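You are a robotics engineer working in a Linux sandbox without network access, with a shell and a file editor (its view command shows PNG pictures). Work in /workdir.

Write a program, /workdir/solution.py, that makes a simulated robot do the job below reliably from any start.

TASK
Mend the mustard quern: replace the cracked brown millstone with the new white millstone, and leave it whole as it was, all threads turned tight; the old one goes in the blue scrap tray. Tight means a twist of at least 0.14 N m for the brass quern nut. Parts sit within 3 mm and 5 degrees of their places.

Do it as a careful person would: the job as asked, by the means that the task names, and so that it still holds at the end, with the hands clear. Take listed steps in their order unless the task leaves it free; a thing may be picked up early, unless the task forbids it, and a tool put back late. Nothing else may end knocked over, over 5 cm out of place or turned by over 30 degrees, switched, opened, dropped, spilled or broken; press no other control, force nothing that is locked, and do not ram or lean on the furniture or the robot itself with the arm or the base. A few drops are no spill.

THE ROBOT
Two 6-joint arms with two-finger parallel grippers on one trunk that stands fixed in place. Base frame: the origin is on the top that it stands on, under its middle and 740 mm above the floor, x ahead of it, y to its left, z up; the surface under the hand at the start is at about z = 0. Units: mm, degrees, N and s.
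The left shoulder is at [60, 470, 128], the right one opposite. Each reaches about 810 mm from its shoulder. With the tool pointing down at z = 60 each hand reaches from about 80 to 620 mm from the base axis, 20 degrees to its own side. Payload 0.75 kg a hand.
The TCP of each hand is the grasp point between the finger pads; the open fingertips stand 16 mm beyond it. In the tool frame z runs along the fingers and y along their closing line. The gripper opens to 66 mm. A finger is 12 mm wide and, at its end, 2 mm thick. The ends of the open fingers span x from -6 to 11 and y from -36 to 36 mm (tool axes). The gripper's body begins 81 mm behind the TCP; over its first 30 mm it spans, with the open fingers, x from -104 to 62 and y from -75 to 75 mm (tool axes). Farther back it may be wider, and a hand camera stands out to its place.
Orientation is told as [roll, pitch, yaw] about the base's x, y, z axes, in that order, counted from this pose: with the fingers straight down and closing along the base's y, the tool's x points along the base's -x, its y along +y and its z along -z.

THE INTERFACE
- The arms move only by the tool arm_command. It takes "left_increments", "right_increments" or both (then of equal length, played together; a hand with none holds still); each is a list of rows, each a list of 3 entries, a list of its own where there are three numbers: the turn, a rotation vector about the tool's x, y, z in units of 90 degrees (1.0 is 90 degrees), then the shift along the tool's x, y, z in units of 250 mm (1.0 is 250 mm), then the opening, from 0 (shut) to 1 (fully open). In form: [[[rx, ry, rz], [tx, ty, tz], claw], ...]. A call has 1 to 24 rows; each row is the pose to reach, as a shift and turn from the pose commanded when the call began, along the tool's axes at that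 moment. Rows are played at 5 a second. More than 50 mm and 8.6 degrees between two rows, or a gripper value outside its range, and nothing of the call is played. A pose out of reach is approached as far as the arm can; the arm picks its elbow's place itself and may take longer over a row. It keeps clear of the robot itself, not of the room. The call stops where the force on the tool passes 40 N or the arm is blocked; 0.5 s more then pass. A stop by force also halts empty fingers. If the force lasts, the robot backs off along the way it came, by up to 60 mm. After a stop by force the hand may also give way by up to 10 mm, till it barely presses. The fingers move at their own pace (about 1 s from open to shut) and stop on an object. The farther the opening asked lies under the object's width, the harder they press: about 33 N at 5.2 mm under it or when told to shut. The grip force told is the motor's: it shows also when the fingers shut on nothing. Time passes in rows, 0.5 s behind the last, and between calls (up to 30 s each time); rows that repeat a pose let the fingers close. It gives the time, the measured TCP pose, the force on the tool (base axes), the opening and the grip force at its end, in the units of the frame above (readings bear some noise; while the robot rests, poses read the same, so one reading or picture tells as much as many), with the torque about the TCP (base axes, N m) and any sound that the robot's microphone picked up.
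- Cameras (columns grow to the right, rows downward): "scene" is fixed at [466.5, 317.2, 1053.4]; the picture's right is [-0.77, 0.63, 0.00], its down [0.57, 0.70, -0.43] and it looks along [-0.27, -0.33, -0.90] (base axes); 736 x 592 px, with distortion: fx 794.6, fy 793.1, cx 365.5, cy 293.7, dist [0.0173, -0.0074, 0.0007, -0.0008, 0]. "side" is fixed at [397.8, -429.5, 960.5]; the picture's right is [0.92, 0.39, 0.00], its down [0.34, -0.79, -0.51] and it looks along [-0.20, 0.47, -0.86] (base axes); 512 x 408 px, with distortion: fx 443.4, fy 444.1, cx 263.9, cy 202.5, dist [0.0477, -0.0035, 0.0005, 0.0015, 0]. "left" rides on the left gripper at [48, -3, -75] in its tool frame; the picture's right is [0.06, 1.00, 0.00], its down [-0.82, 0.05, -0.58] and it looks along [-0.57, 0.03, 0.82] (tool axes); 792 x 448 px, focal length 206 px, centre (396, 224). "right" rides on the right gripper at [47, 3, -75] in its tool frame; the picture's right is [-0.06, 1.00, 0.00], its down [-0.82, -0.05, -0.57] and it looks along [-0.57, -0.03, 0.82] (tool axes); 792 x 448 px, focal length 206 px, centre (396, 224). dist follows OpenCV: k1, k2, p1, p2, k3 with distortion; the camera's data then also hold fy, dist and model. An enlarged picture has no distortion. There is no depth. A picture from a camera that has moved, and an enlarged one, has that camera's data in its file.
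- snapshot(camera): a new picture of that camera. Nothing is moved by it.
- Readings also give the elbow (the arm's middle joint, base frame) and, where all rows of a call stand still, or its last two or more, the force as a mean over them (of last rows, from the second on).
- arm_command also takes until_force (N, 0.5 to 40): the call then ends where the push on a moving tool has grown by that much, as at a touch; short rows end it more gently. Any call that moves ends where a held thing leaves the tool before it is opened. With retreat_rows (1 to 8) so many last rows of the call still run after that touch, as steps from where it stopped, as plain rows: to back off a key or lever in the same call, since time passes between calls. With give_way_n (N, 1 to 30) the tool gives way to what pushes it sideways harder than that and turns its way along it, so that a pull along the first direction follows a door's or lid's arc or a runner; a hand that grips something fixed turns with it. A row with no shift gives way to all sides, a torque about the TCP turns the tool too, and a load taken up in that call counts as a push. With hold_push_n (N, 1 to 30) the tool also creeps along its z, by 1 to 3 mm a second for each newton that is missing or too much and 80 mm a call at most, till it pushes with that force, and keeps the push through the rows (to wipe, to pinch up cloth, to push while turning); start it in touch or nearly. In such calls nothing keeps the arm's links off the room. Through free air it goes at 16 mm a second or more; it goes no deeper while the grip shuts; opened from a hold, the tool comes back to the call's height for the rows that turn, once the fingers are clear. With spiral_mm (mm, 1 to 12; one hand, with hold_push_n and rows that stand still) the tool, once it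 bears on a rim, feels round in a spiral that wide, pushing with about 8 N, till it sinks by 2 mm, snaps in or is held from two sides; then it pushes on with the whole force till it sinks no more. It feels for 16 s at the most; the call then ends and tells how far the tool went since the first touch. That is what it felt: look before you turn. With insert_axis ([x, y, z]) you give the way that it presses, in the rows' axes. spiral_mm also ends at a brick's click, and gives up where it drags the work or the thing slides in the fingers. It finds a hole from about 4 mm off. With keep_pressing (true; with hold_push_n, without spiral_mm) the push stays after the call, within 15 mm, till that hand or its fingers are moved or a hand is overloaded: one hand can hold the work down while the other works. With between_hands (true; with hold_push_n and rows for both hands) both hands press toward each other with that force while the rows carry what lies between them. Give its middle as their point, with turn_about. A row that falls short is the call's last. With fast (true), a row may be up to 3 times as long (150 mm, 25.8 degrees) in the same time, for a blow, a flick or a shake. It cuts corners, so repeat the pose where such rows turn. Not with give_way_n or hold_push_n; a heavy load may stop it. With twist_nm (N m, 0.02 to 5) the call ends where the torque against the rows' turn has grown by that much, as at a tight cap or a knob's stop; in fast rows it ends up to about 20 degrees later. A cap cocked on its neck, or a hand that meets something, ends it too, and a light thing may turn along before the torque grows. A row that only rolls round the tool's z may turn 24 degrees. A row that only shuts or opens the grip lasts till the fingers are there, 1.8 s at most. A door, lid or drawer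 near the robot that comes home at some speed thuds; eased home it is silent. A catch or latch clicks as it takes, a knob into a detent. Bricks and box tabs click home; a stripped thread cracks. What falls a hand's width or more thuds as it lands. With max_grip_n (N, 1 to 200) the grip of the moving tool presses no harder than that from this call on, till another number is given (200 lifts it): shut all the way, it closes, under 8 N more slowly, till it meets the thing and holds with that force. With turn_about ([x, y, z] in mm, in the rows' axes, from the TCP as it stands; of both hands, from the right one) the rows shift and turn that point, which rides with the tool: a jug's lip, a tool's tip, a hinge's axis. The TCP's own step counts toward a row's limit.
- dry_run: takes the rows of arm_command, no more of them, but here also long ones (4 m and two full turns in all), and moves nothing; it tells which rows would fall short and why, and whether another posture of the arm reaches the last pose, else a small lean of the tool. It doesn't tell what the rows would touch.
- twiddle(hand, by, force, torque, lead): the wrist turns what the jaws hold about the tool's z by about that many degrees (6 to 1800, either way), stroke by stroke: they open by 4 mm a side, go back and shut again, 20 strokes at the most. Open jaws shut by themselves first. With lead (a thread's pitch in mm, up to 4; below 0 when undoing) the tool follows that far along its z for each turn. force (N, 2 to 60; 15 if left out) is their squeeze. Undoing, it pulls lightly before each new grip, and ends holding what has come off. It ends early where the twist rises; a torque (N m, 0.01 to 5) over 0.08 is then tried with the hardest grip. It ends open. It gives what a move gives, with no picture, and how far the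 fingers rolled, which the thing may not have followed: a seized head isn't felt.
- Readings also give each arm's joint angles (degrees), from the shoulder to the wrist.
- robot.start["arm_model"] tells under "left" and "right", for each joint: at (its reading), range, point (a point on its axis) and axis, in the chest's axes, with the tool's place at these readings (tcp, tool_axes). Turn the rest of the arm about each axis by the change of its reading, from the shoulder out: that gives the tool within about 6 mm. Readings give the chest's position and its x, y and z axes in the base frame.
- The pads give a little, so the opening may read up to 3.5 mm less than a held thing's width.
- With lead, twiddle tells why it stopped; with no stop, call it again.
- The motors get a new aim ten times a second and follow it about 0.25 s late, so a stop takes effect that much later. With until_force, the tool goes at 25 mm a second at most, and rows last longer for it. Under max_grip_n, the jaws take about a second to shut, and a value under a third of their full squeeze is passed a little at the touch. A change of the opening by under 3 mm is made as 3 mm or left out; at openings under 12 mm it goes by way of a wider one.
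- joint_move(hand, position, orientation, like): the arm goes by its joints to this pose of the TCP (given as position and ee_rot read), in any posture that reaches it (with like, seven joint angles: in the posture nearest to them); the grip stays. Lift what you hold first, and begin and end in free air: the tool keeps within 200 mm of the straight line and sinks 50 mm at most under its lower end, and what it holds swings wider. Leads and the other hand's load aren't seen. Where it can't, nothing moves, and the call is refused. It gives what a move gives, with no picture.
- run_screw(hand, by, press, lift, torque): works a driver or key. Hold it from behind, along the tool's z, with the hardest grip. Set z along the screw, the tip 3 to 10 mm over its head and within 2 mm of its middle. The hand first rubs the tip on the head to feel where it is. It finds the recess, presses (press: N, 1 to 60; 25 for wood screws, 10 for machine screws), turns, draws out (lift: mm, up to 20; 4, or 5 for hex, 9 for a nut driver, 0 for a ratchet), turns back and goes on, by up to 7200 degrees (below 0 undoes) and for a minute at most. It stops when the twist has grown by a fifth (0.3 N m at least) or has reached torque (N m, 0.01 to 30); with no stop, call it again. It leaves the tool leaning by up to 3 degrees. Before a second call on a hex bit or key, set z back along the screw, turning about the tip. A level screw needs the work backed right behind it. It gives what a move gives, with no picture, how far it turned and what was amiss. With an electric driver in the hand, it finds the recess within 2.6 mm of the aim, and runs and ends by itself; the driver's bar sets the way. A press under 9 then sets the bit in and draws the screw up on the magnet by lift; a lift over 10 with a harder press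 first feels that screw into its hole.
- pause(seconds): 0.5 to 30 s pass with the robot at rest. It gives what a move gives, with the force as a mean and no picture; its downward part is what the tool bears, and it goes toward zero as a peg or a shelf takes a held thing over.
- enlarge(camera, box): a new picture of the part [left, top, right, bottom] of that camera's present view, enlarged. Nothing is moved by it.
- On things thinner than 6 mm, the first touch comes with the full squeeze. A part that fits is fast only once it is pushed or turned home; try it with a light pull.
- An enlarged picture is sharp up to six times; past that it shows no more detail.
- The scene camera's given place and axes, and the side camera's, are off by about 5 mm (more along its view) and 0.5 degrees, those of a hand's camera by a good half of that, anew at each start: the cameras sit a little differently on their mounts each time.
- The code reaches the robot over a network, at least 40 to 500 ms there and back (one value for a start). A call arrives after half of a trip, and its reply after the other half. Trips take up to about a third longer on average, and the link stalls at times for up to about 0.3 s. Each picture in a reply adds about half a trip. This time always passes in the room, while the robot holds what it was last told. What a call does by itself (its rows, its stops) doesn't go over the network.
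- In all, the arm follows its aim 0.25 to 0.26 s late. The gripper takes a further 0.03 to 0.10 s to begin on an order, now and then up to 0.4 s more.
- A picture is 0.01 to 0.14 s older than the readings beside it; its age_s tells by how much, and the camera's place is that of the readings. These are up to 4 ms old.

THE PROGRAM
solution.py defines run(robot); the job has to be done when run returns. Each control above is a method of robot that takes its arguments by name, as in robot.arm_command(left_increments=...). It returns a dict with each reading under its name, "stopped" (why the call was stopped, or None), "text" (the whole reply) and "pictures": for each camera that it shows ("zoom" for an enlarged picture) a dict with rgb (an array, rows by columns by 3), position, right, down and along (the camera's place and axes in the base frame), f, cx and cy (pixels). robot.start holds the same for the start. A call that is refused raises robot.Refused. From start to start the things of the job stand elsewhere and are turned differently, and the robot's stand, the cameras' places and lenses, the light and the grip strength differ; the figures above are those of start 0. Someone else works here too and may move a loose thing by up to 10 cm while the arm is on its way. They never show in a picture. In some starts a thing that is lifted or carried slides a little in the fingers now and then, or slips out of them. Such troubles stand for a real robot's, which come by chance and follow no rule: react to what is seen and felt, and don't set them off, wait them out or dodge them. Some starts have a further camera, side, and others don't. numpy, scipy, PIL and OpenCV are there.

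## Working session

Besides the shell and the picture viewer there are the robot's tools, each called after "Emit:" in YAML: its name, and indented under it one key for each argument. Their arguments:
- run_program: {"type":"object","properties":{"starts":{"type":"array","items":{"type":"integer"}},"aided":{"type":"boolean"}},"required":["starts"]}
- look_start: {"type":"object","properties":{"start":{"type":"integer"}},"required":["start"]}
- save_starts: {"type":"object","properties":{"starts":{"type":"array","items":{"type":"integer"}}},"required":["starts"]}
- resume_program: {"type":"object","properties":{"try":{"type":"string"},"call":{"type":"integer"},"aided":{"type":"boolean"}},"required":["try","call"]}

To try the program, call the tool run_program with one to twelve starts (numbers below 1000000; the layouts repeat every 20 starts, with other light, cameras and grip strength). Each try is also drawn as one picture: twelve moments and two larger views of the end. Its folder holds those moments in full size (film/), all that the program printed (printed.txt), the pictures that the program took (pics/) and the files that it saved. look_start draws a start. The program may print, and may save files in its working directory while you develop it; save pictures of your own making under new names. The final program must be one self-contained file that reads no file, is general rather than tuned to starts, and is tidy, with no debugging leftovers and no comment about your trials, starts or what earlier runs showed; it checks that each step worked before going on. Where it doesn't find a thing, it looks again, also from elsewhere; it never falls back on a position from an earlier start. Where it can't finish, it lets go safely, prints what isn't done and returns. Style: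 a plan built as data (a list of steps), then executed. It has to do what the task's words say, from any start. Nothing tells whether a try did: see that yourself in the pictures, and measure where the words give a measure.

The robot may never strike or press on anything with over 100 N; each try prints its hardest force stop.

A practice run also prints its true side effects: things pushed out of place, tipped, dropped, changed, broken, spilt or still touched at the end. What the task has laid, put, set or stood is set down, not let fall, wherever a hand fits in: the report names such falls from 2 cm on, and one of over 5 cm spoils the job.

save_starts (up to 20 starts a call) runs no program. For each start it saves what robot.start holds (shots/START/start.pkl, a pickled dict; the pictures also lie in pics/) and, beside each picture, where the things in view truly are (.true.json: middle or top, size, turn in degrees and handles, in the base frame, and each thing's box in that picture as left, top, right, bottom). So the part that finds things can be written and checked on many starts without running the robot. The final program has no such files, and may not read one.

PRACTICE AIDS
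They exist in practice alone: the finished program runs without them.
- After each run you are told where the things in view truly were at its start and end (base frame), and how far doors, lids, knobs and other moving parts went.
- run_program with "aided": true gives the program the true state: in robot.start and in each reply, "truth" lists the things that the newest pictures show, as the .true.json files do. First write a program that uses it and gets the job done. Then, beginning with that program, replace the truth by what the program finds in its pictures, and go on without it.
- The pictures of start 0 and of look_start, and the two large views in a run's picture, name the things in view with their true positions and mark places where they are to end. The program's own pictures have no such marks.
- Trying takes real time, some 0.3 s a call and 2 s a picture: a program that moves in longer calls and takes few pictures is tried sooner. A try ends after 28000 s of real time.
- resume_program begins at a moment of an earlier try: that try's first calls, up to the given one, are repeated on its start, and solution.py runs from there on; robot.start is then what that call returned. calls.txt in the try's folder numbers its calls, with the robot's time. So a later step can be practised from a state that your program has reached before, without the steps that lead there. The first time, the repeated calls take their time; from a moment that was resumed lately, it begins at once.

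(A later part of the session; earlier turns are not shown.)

```bash
cd /workdir && cat > dev/a_geo.py <<'E'
"""Replace the cracked millstone of the mustard quern.

The scene camera maps the table's grain and finds the things on it. The hand cameras locate
themselves on that map, which calibrates the arms, and measure every part before it is gripped
and again in the fingers. The job itself is the list that make_plan() returns.
"""
import cv2
import numpy as np
from scipy.optimize import least_squares
from scipy.spatial.transform import Rotation

# ---------------------------------------------------------------- geometry

X, Y, Z = np.eye(3)
DOWN = np.diag([-1.0, 1.0, -1.0])
norm = np.linalg.norm


def turn(vector):
    """Rotation matrix of a rotation vector in degrees."""
    return cv2.Rodrigues(np.radians(np.asarray(vector, float)))[0]


def turn_of(matrix):
    """Rotation vector in degrees of a rotation matrix or a pose."""
    return Rotation.from_matrix(matrix[:3, :3]).as_rotvec(degrees=True)


def pose(place=(0, 0, 0), axes=None):
    result = np.eye(4)
    result[:3, 3] = place
    if axes is not None:
        result[:3, :3] = axes
    return result


def inverse(frame):
    return pose(-frame[:3, :3].T @ frame[:3, 3], frame[:3, :3].T)


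def carry(frame, points):
    """Points given in a frame, in that frame's parent."""
    return np.asarray(points, float) @ frame[:3, :3].T + frame[:3, 3]


def moved(frame, shift=(0, 0, 0), vector=(0, 0, 0)):
    """The frame shifted, and turned about its own origin, both in its parent's axes."""
    return pose(frame[:3, 3] + shift, turn(vector) @ frame[:3, :3])


def gap(start, end):
    """Shift and turn that lead from one frame to another, in their parent's axes."""
    return end[:3, 3] - start[:3, 3], turn_of(end[:3, :3] @ start[:3, :3].T)


def between(start, end, share):
    shift, vector = gap(start, end)
    return moved(start, shift * share, vector * share)


def heading(degrees):
    return np.array([np.cos(np.radians(degrees)), np.sin(np.radians(degrees)), 0.0])


def bearing(vector):
    return float(np.degrees(np.arctan2(vector[1], vector[0])))


def wrap(degrees, period=360.0):
    return (degrees + period / 2) % period - period / 2


def tilt_of(frame):
    return float(np.degrees(np.arccos(np.clip(frame[2, 2], -1, 1))))


def upright(place, yaw=0.0):
    return pose(place, turn(Z * yaw))


def pointing_down(place, yaw=0.0):
    return pose(place, turn(Z * yaw) @ DOWN)


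def blur(image, sigma):
    return cv2.GaussianBlur(np.asarray(image, np.float32), (0, 0), sigma)


def disc(radius):
    size = 2 * int(round(radius)) + 1
    return cv2.getStructuringElement(cv2.MORPH_ELLIPSE, (size, size))


def sample(image, pixels):
    """Bilinear samples of an image; zero outside it."""
    pixels = np.asarray(pixels, np.float32)
    grid = pixels if pixels.ndim == 3 else pixels[None]
    values = cv2.remap(image, grid[..., 0], grid[..., 1], cv2.INTER_LINEAR)
    return values if pixels.ndim == 3 else values[0]


class View:
    """A picture with its camera; frame is the camera's pose (right, down, along)."""

    def __init__(self, picture):
        self.rgb = np.asarray(picture["rgb"], np.float32)
        axes = np.array([picture["right"], picture["down"], picture["along"]], float).T
        self.frame = pose(picture["position"], Rotation.from_matrix(axes).as_matrix())
        self.focal = np.array([picture["f"], picture.get("fy", picture["f"])], float)
        self.centre = np.array([picture["cx"], picture["cy"]], float) - 0.5
        self.dist = np.array(picture.get("dist", np.zeros(5)), float)
        self.size = np.array(self.rgb.shape[1::-1])
        self.clear = np.ones(self.rgb.shape[:2], np.float32)

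    @property
    def place(self):
        return self.frame[:3, 3]

    def project(self, points, frame=None):
        local = carry(inverse(self.frame if frame is None else frame), points)
        depth = np.maximum(local[..., 2], 1e-3)
        x, y = np.clip(local[..., 0] / depth, -20, 20), np.clip(local[..., 1] / depth, -20, 20)
        if self.dist.any():
            k1, k2, p1, p2, k3 = self.dist
            r = np.minimum(x * x + y * y, 1.5)
            gain = 1 + r * (k1 + r * (k2 + r * k3))
            x, y = (x * gain + 2 * p1 * x * y + p2 * (r + 2 * x * x),
                    y * gain + 2 * p2 * x * y + p1 * (r + 2 * y * y))
        return np.stack([x, y], -1) * self.focal + self.centre

    def inside(self, pixels, margin=0):
        return np.all((pixels >= margin) & (pixels <= self.size - 1 - margin), axis=-1)

    def scale_at(self, point):
        """Pixels to the millimetre at a point."""
        return self.focal[0] / max(float((point - self.place) @ self.frame[:3, 2]), 1.0)
E
cat > dev/b_table.py <<'E'


# ---------------------------------------------------------------- the table's grain

def tint(rgb):
    """Log ratios red/green and blue/green, which do not change with the brightness."""
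    logs = np.log(rgb + 6.0)
    return np.stack([logs[..., 0] - logs[..., 1], logs[..., 2] - logs[..., 1]], -1)


def table_colour(view):
    """The table's colour in a picture: that of the commonest green."""
    rgb = blur(view.rgb, 2)[::3, ::3].reshape(-1, 3)
    tints = tint(rgb)
    green = (rgb[:, 1] > 45) & (tints.sum(1) < -0.22) & (tints.max(1) < 0.12) & (tints.min(1) > -0.75)
    if green.sum() < 50:
        return np.array([90.0, 130.0, 105.0])
    middle = np.median(tints[green], axis=0)
    for _ in range(3):
        near = green & (norm(tints - middle, axis=1) < 0.12)
        if near.sum() < 25:
            return np.median(rgb[green], axis=0)
        middle = tints[near].mean(0)
    return np.median(rgb[near], axis=0)


def table_mask(view, colour):
    rgb = blur(view.rgb, 1.2)
    change = tint(rgb) - tint(colour)
    return ((norm(change, axis=-1) < 0.2) & (change.sum(-1) < 0.25)
            & (rgb[..., 1] > 0.35 * colour[1])).astype(np.float32) * view.clear


class TableMap:
    """The grain of the table top from above, one cell to the millimetre."""

    LOW, HIGH = np.array([-200, -620]), np.array([720, 620])
    PATCH = 24

    def __init__(self):
        x, y = np.meshgrid(*(np.arange(a, b, dtype=float) for a, b in zip(self.LOW, self.HIGH)), indexing="ij")
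        self.points = np.stack([x, y, np.zeros_like(x)], -1)
        self.total = np.zeros(x.shape, np.float32)
        self.weight = np.zeros(x.shape, np.float32)

    def flatten(self, view, mask):
        """The picture's grain laid on the map, and how much each cell of it can be trusted."""
        pixels = view.project(self.points).astype(np.float32)
        across = np.gradient(pixels, axis=0), np.gradient(pixels, axis=1)
        area = np.abs(across[0][..., 0] * across[1][..., 1] - across[0][..., 1] * across[1][..., 0])
        detail = area / (np.sqrt((across[0] ** 2).sum(-1) + (across[1] ** 2).sum(-1)) + 1e-6)
        seen = ((sample(mask, pixels) > 0.99) & (detail > 0.22)).astype(np.uint8)
        seen = cv2.erode(cv2.morphologyEx(seen, cv2.MORPH_CLOSE, disc(2)), disc(5)).astype(np.float32)
        light = np.log(view.rgb @ np.float32([0.3, 0.45, 0.25]) + 5)
        light = np.where(area > 3, sample(blur(light, 1.0), pixels), sample(light, pixels))
        grain = (blur(light * seen, 1.1) / (blur(seen, 1.1) + 1e-4)
                 - blur(light * seen, 4) / (blur(seen, 4) + 1e-4)) * seen
        grain /= np.sqrt(blur(grain ** 2, 6) / (blur(seen, 6) + 1e-4) + 2e-5)
        return np.clip(grain, -2.5, 2.5), seen * np.minimum(area, 3)

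    def add(self, view):
        grain, trust = self.flatten(view, table_mask(view, table_colour(view)))
        self.total += grain * trust
        self.weight += trust

    def matches(self, grain, trust, reach, spacing):
        """Rows of (cell in the picture, cell on the map, likeness) for patches of the grain."""
        known = self.total / (self.weight + 1e-6)
        half, found = self.PATCH, []
        share = cv2.blur(((trust > 0) & (self.weight > 0)).astype(np.float32), (2 * half, 2 * half))
        edge = half + reach
        for i in range(edge, grain.shape[0] - edge, spacing):
            for j in range(edge, grain.shape[1] - edge, spacing):
                if share[i, j] < 0.4:
                    continue
                patch = grain[i - half:i + half, j - half:j + half]
                power = patch ** 2
                score = cv2.matchTemplate(known[i - edge:i + edge, j - edge:j + edge], patch, cv2.TM_CCORR)
                score /= power.sum() + 1e-6
                a, b = np.unravel_index(np.argmax(score), score.shape)
                if min(a, b) == 0 or max(a, b) == 2 * reach or score[a, b] < 0.2:
                    continue
                shift = np.array([a + peak_offset(*score[a - 1:a + 2, b]), b + peak_offset(*score[a, b - 1:b + 2])])
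                cells = np.arange(-half, half)
                middle = np.array([i, j]) + np.array([power.sum(1) @ cells, power.sum(0) @ cells]) / power.sum()
                found.append([*middle, *(middle + shift - reach), score[a, b]])
        return np.array(found).reshape(-1, 5)

    def locate(self, view, reach):
        """Correct view.frame by the grain. Returns the fit's information matrix, or None."""
        mask, guess, information = table_mask(view, table_colour(view)), view.frame, None
        for _ in range(6):
            found = self.matches(*self.flatten(view, mask), reach, 20)
            keep = None
            if len(found) >= 10:
                keep = cv2.findHomography(found[:, :2], found[:, 2:4], cv2.RANSAC,
                                          2.5 if reach > 8 else 1.2, maxIters=20000)[1]
            if keep is None or keep.sum() < 10:
                break
            found = found[keep.ravel() > 0]
            ground = np.zeros((len(found), 1))
            pixels = view.project(np.hstack([found[:, :2] + self.LOW, ground]))
            points = np.hstack([found[:, 2:4] + self.LOW, ground])
            rays = np.hstack([(pixels - view.centre) / view.focal, ground + 1])

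            def misfit(change):
                frame = moved(view.frame, change[:3], change[3:])
                along = rays @ frame[:3, :3].T
                hits = frame[:3, 3] - along * (frame[2, 3] / np.minimum(along[:, 2:], -1e-3))
                return ((hits - points)[:, :2] * (np.minimum(found[:, 4:], 0.8) / 0.6) ** 2).ravel()

            fit = least_squares(misfit, np.zeros(6), loss="soft_l1", f_scale=0.3)
            view.frame = moved(view.frame, fit.x[:3], fit.x[3:])
            travel = np.median(norm(found[:, 2:4] - found[:, :2], axis=1))
            if travel < 1.0 and keep.mean() > 0.5:
                information = fit.jac.T @ fit.jac / (6 * max(np.mean(fit.fun ** 2), 0.01))
                self.last = (len(found), keep.mean(), np.sqrt(np.mean(fit.fun ** 2)), np.median(found[:, 4]))  # DEV
                break
            reach = 20 if reach > 20 else 6
        if information is None:
            view.frame = guess
        return information


def peak_offset(before, at, after):
    """Where a parabola through three neighbouring values peaks."""
    return np.clip(0.5 * (before - after) / np.minimum(before - 2 * at + after, -1e-9), -0.5, 0.5)
E
cat > /tmp/t2.py <<'E'
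import pickle,time,sys
exec(open('dev/a_geo.py').read()+open('dev/b_table.py').read())
np.set_printoptions(precision=2,suppress=True,linewidth=200)
res={}
for s in (0,2,26):
    st,tiles,log=pickle.load(open(f'runs/004_start{s}/log.pkl','rb'))
    M=TableMap()
    for t in tiles[1:]: M.add(View(t))
    res[s]=[]
    for i,(r,p) in enumerate(log[:20]):
        v=View(p);f0=v.frame.copy();t=time.time()
        I=M.locate(v,60)
        if I is None: print(s,i,'fail');continue
        d=gap(f0,v.frame)
        if s==0 or i%4==0: print(s,i,d[0],d[1],np.sqrt(np.diag(np.linalg.inv(I))),np.array(M.last),round(time.time()-t,1))
        res[s].append((i,r,f0,v.frame,I))
pickle.dump(res,open('/tmp/loc.pkl','wb'))
E
python3 /tmp/t2.py
```

```text
0 0 [20.36 -6.67 -5.03] [-5.22 -2.06 -0.39] [0.19 0.15 0.09 0.01 0.03 0.01] [490.     0.99   0.47   0.8 ] 1.0
0 1 [20.76 -7.86 -5.02] [-5.22 -2.15  0.44] [0.19 0.18 0.12 0.02 0.03 0.02] [392.     0.99   0.54   0.79] 1.0
0 2 [20.79 -6.8  -2.13] [-5.3  -2.24  0.43] [0.12 0.12 0.06 0.01 0.02 0.01] [516.     1.     0.43   0.78] 1.1
0 3 [20.5  -6.49 -0.03] [-5.26 -2.29  0.42] [0.18 0.18 0.13 0.02 0.03 0.02] [400.     0.99   0.49   0.77] 1.3
0 4 [19.7  -8.34 -7.57] [-5.19 -2.25  0.48] [0.2  0.21 0.1  0.03 0.03 0.02] [328.     1.     0.48   0.79] 0.9
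0 5 [15.93 -2.23  2.47] [-5.52 -2.51 -0.19] [0.19 0.16 0.09 0.02 0.03 0.01] [540.     1.     0.5    0.78] 1.2
0 6 [19.51 -5.67  0.35] [-5.45 -2.01  0.22] [0.2  0.21 0.15 0.03 0.03 0.02] [404.     0.99   0.52   0.77] 1.0
0 7 [21.06 -6.18  0.5 ] [-5.74 -0.53  0.64] [0.18 0.16 0.12 0.02 0.03 0.02] [497.     1.     0.52   0.8 ] 1.2
0 8 [21.34 -7.85  0.88] [-5.51 -0.15  1.94] [0.13 0.14 0.14 0.01 0.03 0.02] [351.     1.     0.46   0.8 ] 1.0
0 9 [20.19 -8.51 -2.31] [-5.53 -0.14  1.92] [0.11 0.14 0.11 0.02 0.03 0.02] [298.     1.     0.42   0.79] 1.0
0 10 [18.47 -6.12 -0.31] [-5.18  1.76  2.02] [0.11 0.12 0.08 0.02 0.03 0.02] [241.     1.     0.36   0.82] 0.8
0 11 [19.78 -4.72  2.89] [-5.16  1.73  2.08] [0.13 0.1  0.12 0.02 0.03 0.02] [339.     0.99   0.44   0.81] 1.0
0 12 [20.74 -4.81  3.58] [-5.46  0.77  0.75] [0.18 0.11 0.14 0.02 0.04 0.02] [397.     0.99   0.42   0.81] 1.0
0 13 [18.61 -3.04  3.03] [-5.36  1.98  1.8 ] [0.2  0.16 0.15 0.03 0.03 0.03] [481.     0.99   0.58   0.8 ] 1.2
0 14 [19.91 -3.1   4.43] [-5.67  0.99  1.  ] [0.19 0.14 0.13 0.02 0.03 0.02] [520.     0.99   0.59   0.81] 1.2
0 15 [18.62 -4.12  1.15] [-5.17  2.02  1.62] [0.2  0.17 0.15 0.03 0.03 0.03] [372.    1.    0.5   0.8] 1.0
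0 16 [20.49 -5.75  1.51] [-5.74 -0.55  0.28] [0.21 0.19 0.15 0.03 0.03 0.02] [541.     0.99   0.56   0.76] 1.1
0 17 [20.69 -7.26 -5.2 ] [-5.21 -2.15  0.04] [0.18 0.15 0.09 0.01 0.03 0.01] [443.     0.99   0.49   0.8 ] 1.1
0 18 [20.5  -8.03 -5.23] [-5.25 -2.14  0.41] [0.18 0.17 0.11 0.02 0.03 0.02] [399.     1.     0.51   0.78] 0.9
0 19 [20.82 -7.97 -5.32] [-5.25 -2.12  0.41] [0.17 0.16 0.1  0.01 0.03 0.01] [397.     0.99   0.49   0.79] 1.1
2 0 [-0.44  0.89  3.16] [-2.14  2.81 -0.53] [0.24 0.15 0.08 0.01 0.04 0.01] [533.     0.98   0.52   0.77] 1.2
2 4 [-1.04 -0.6   4.76] [-2.11  2.88  0.4 ] [0.16 0.14 0.07 0.01 0.02 0.01] [386.     0.99   0.51   0.78] 1.3
2 8 [-0.85 -4.19  1.75] [-2.89  1.76  1.83] [0.21 0.23 0.12 0.04 0.05 0.03] [149.     1.     0.47   0.76] 0.7
2 12 [-1.22 -5.15 -1.46] [-3.43  1.28  1.16] [0.19 0.16 0.09 0.03 0.04 0.02] [282.     1.     0.45   0.77] 1.9
2 16 [-0.78 -3.62 -0.72] [-3.29  2.06  0.2 ] [0.22 0.21 0.1  0.03 0.03 0.02] [346.     0.97   0.48   0.71] 1.3
26 0 [ 8.22 -2.63 -4.61] [ 1.63 -1.53  2.16] [0.13 0.08 0.07 0.01 0.02 0.01] [571.     0.99   0.36   0.85] 1.1
26 4 [ 8.34 -1.15 -5.32] [ 1.86 -1.48  1.77] [0.06 0.07 0.04 0.01 0.01 0.01] [415.     1.     0.27   0.85] 2.0
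26 8 [ 7.34 -3.08 -4.02] [ 1.52 -1.08  1.08] [0.08 0.09 0.08 0.01 0.02 0.01] [303.     1.     0.34   0.87] 0.9
26 12 [ 7.18 -2.97 -2.76] [ 1.3  -0.97  1.49] [0.1  0.07 0.11 0.01 0.02 0.01] [316.     1.     0.28   0.91] 0.9
26 16 [ 6.88 -3.75 -3.04] [ 1.41 -1.21  1.79] [0.13 0.11 0.07 0.01 0.02 0.01] [435.     0.98   0.34   0.87] 1.4
```

```bash
cd /workdir
cat > /tmp/t3.py <<'E'
import pickle,time,sys
exec(open('dev/a_geo.py').read())
np.set_printoptions(precision=2,suppress=True,linewidth=200)
res=pickle.load(open('/tmp/loc.pkl','rb'))
for s,h in ((0,'right'),(2,'left'),(26,'left')):
    st=pickle.load(open(f'runs/004_start{s}/log.pkl','rb'))[0]
    m=st['arm_model'][h];idx=[0,1,3,4,5,6]
    at=np.array(m['at'])[idx];pt=np.array(m['point'])[idx]+[0,0,128];ax=np.array(m['axis'])[idx];ax/=norm(ax,axis=1)[:,None]
    T0=pose(np.array(m['tcp'])+[0,0,128],Rotation.from_matrix(np.array(m['tool_axes']).T).as_matrix())
    def fk(q):
        T=np.eye(4);P=[]
        for a,p,d in zip(ax,pt,q-at):
            P.append(carry(T,p))
            R=turn(a*d);T=T@pose(p-R@p,R)
        return T@T0,P
    D=[]
    for i,r,f0,f1,I in res[s]:
        q=np.array(r[h+'_joint angles'])[idx]
        T=pose(r[h+'_position'],Rotation.from_euler('xyz',r[h+'_ee_rot'],degrees=True).as_matrix()@DOWN)
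        D.append((q,T,f0,f1))
    print('fk vs read',np.std([np.r_[gap(fk(q)[0],T)] for q,T,_,_ in D],0),'mount',np.mean([(inverse(T)@f0)[:3,3] for q,T,f0,_ in D],0),np.std([np.r_[gap(inverse(D[0][1])@D[0][2],inverse(T)@f0)] for q,T,f0,_ in D],0))
    def f(x,sig):
        o=[]
        for q,T,f0,f1 in D:
            A,P=fk(q);dq=x[:6].copy()
            u=P[4]-P[1];u[2]=0;u/=norm(u)
            dq[1]+=x[15]*((P[4]-P[1])@u+0.7*(P[2]-P[1])@u)/500;dq[2]+=x[16]*((P[4]-P[2])@u)/300
            dq+=x[18:24]*(q-D[1][0])/100
            B=fk(q+dq)[0]
            C=B@pose(x[6:9],turn(x[9:12]))@inverse(A)@f0
            C[:3,3]+=x[12:15];C[:3,3]*=1+x[17]/100
            g=gap(C,f1);o.append(np.r_[g[0],g[1]*4])
        return np.r_[np.ravel(o)/0.4,x/sig]
    for name,sig in (('basic',[3]*6+[3]*3+[.3]*3+[10,10,1]+[.001]*2+[.001]+[.001]*6),('sag',[3]*6+[3]*3+[.3]*3+[10,10,1]+[1,1]+[.7]+[.001]*6),('freemount',[3]*6+[30]*3+[3]*3+[10,10,1]+[1,1]+[.7]+[.001]*6),('gain',[3]*6+[3]*3+[.3]*3+[10,10,1]+[1,1]+[.7]+[2]*6)):
        r=least_squares(f,np.zeros(24),args=(np.array(sig),))
        e=r.fun[:-24].reshape(-1,6)*.4/[1,1,1,4,4,4]
        print(s,name,'rms',e.std(0),'x',r.x)
E
python3 /tmp/t3.py
```

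```text
fk vs read [0.28 0.22 0.26 0.05 0.06 0.04] mount [ 48.11   2.67 -74.87] [0.24 0.34 0.31 0.08 0.07 0.04]
0 basic rms [0.27 0.39 0.44 0.04 0.15 0.05] x [ 1.5   0.41 -0.02 -3.6   3.8   1.18 -1.11 -0.53  1.25  0.24  0.15  0.01 24.02 -0.93  0.56  0.    0.   -0.   -0.    0.   -0.   -0.    0.   -0.  ]
0 sag rms [0.21 0.3  0.27 0.07 0.12 0.05] x [ 1.57  0.01 -0.15 -3.63  3.87  1.24 -0.72 -0.55  1.34  0.19  0.19  0.01 25.12 -0.72  0.48  0.31  0.2  -0.15 -0.   -0.   -0.   -0.   -0.   -0.  ]
0 freemount rms [0.21 0.3  0.27 0.07 0.12 0.05] x [ 1.56  0.01 -0.15 -3.63  3.87  0.63 -0.71 -0.57  1.41  0.19  0.2   0.63 25.1  -0.71  0.53  0.31  0.2  -0.15 -0.   -0.   -0.   -0.   -0.   -0.  ]
0 gain rms [0.21 0.3  0.27 0.06 0.11 0.05] x [ 1.54 -0.51  0.43 -3.64  3.84  1.2  -0.88 -0.53  1.98  0.17  0.2   0.01 24.39  0.61 -0.02  0.65 -0.15  0.23 -0.19 -0.97 -0.57 -0.68 -0.54 -0.11]
fk vs read [0.27 0.18 0.25 0.04 0.04 0.05] mount [ 47.36  -2.57 -74.83] [0.21 0.36 0.29 0.07 0.08 0.07]
2 basic rms [0.29 0.53 0.57 0.09 0.06 0.06] x [-0.89 -0.62  0.34  3.57 -0.49 -0.73 -0.83  1.88  0.76  0.12 -0.16  0.01  0.42 -3.08 -0.28  0.    0.   -0.   -0.    0.   -0.   -0.   -0.   -0.  ]
2 sag rms [0.25 0.18 0.32 0.09 0.04 0.06] x [-1.01 -0.14  0.27  3.57 -0.48 -0.84 -0.    1.9  -1.49  0.1  -0.15  0.01  0.99 -0.99 -0.18 -0.12 -0.33 -0.79 -0.    0.   -0.   -0.   -0.    0.  ]
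2 freemount rms [0.25 0.17 0.32 0.09 0.04 0.06] x [-1.01 -0.13  0.26  3.57 -0.48 -0.43 -0.01  1.91 -1.58  0.1  -0.15  0.43  0.99 -0.98 -0.23 -0.13 -0.33 -0.79 -0.    0.   -0.   -0.   -0.    0.  ]
2 gain rms [0.2  0.19 0.29 0.06 0.05 0.05] x [-1.06  0.11  0.84  3.57 -0.59 -0.9  -0.18  1.9  -0.53  0.11 -0.15  0.01  0.22 -2.5  -0.17 -0.59 -0.54 -0.37 -0.18  0.3  -0.72 -1.64 -0.58 -0.06]
fk vs read [0.21 0.23 0.22 0.04 0.03 0.06] mount [ 47.29  -3.1  -74.95] [0.31 0.32 0.23 0.05 0.06 0.08]
26 basic rms [0.18 0.32 0.28 0.04 0.03 0.03] x [ 0.36 -0.02  0.1  -1.43  1.15  2.13 -3.    0.98  3.62 -0.21 -0.35 -0.02  5.67 -4.53  0.22 -0.   -0.    0.    0.   -0.    0.   -0.   -0.    0.  ]
26 sag rms [0.12 0.12 0.11 0.03 0.03 0.03] x [ 0.32 -0.    0.19 -1.41  1.29  2.09 -3.49  1.01  4.52 -0.21 -0.37 -0.02  4.6  -4.9  -0.2  -0.01 -0.22  0.32 -0.    0.    0.   -0.   -0.    0.  ]
26 freemount rms [0.12 0.12 0.1  0.03 0.03 0.03] x [ 0.32 -0.    0.17 -1.41  1.29  1.05 -3.51  1.09  4.75 -0.21 -0.37 -1.05  4.51 -4.94 -0.04 -0.01 -0.21  0.33 -0.    0.    0.   -0.   -0.    0.  ]
26 gain rms [0.12 0.12 0.1  0.03 0.03 0.02] x [ 0.31  0.19  0.1  -1.4   1.26  2.09 -3.52  1.03  4.6  -0.21 -0.38 -0.02  4.47 -4.91 -0.16 -0.17 -0.11  0.4  -0.16  0.21 -0.05 -0.13 -0.05 -0.02]
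```

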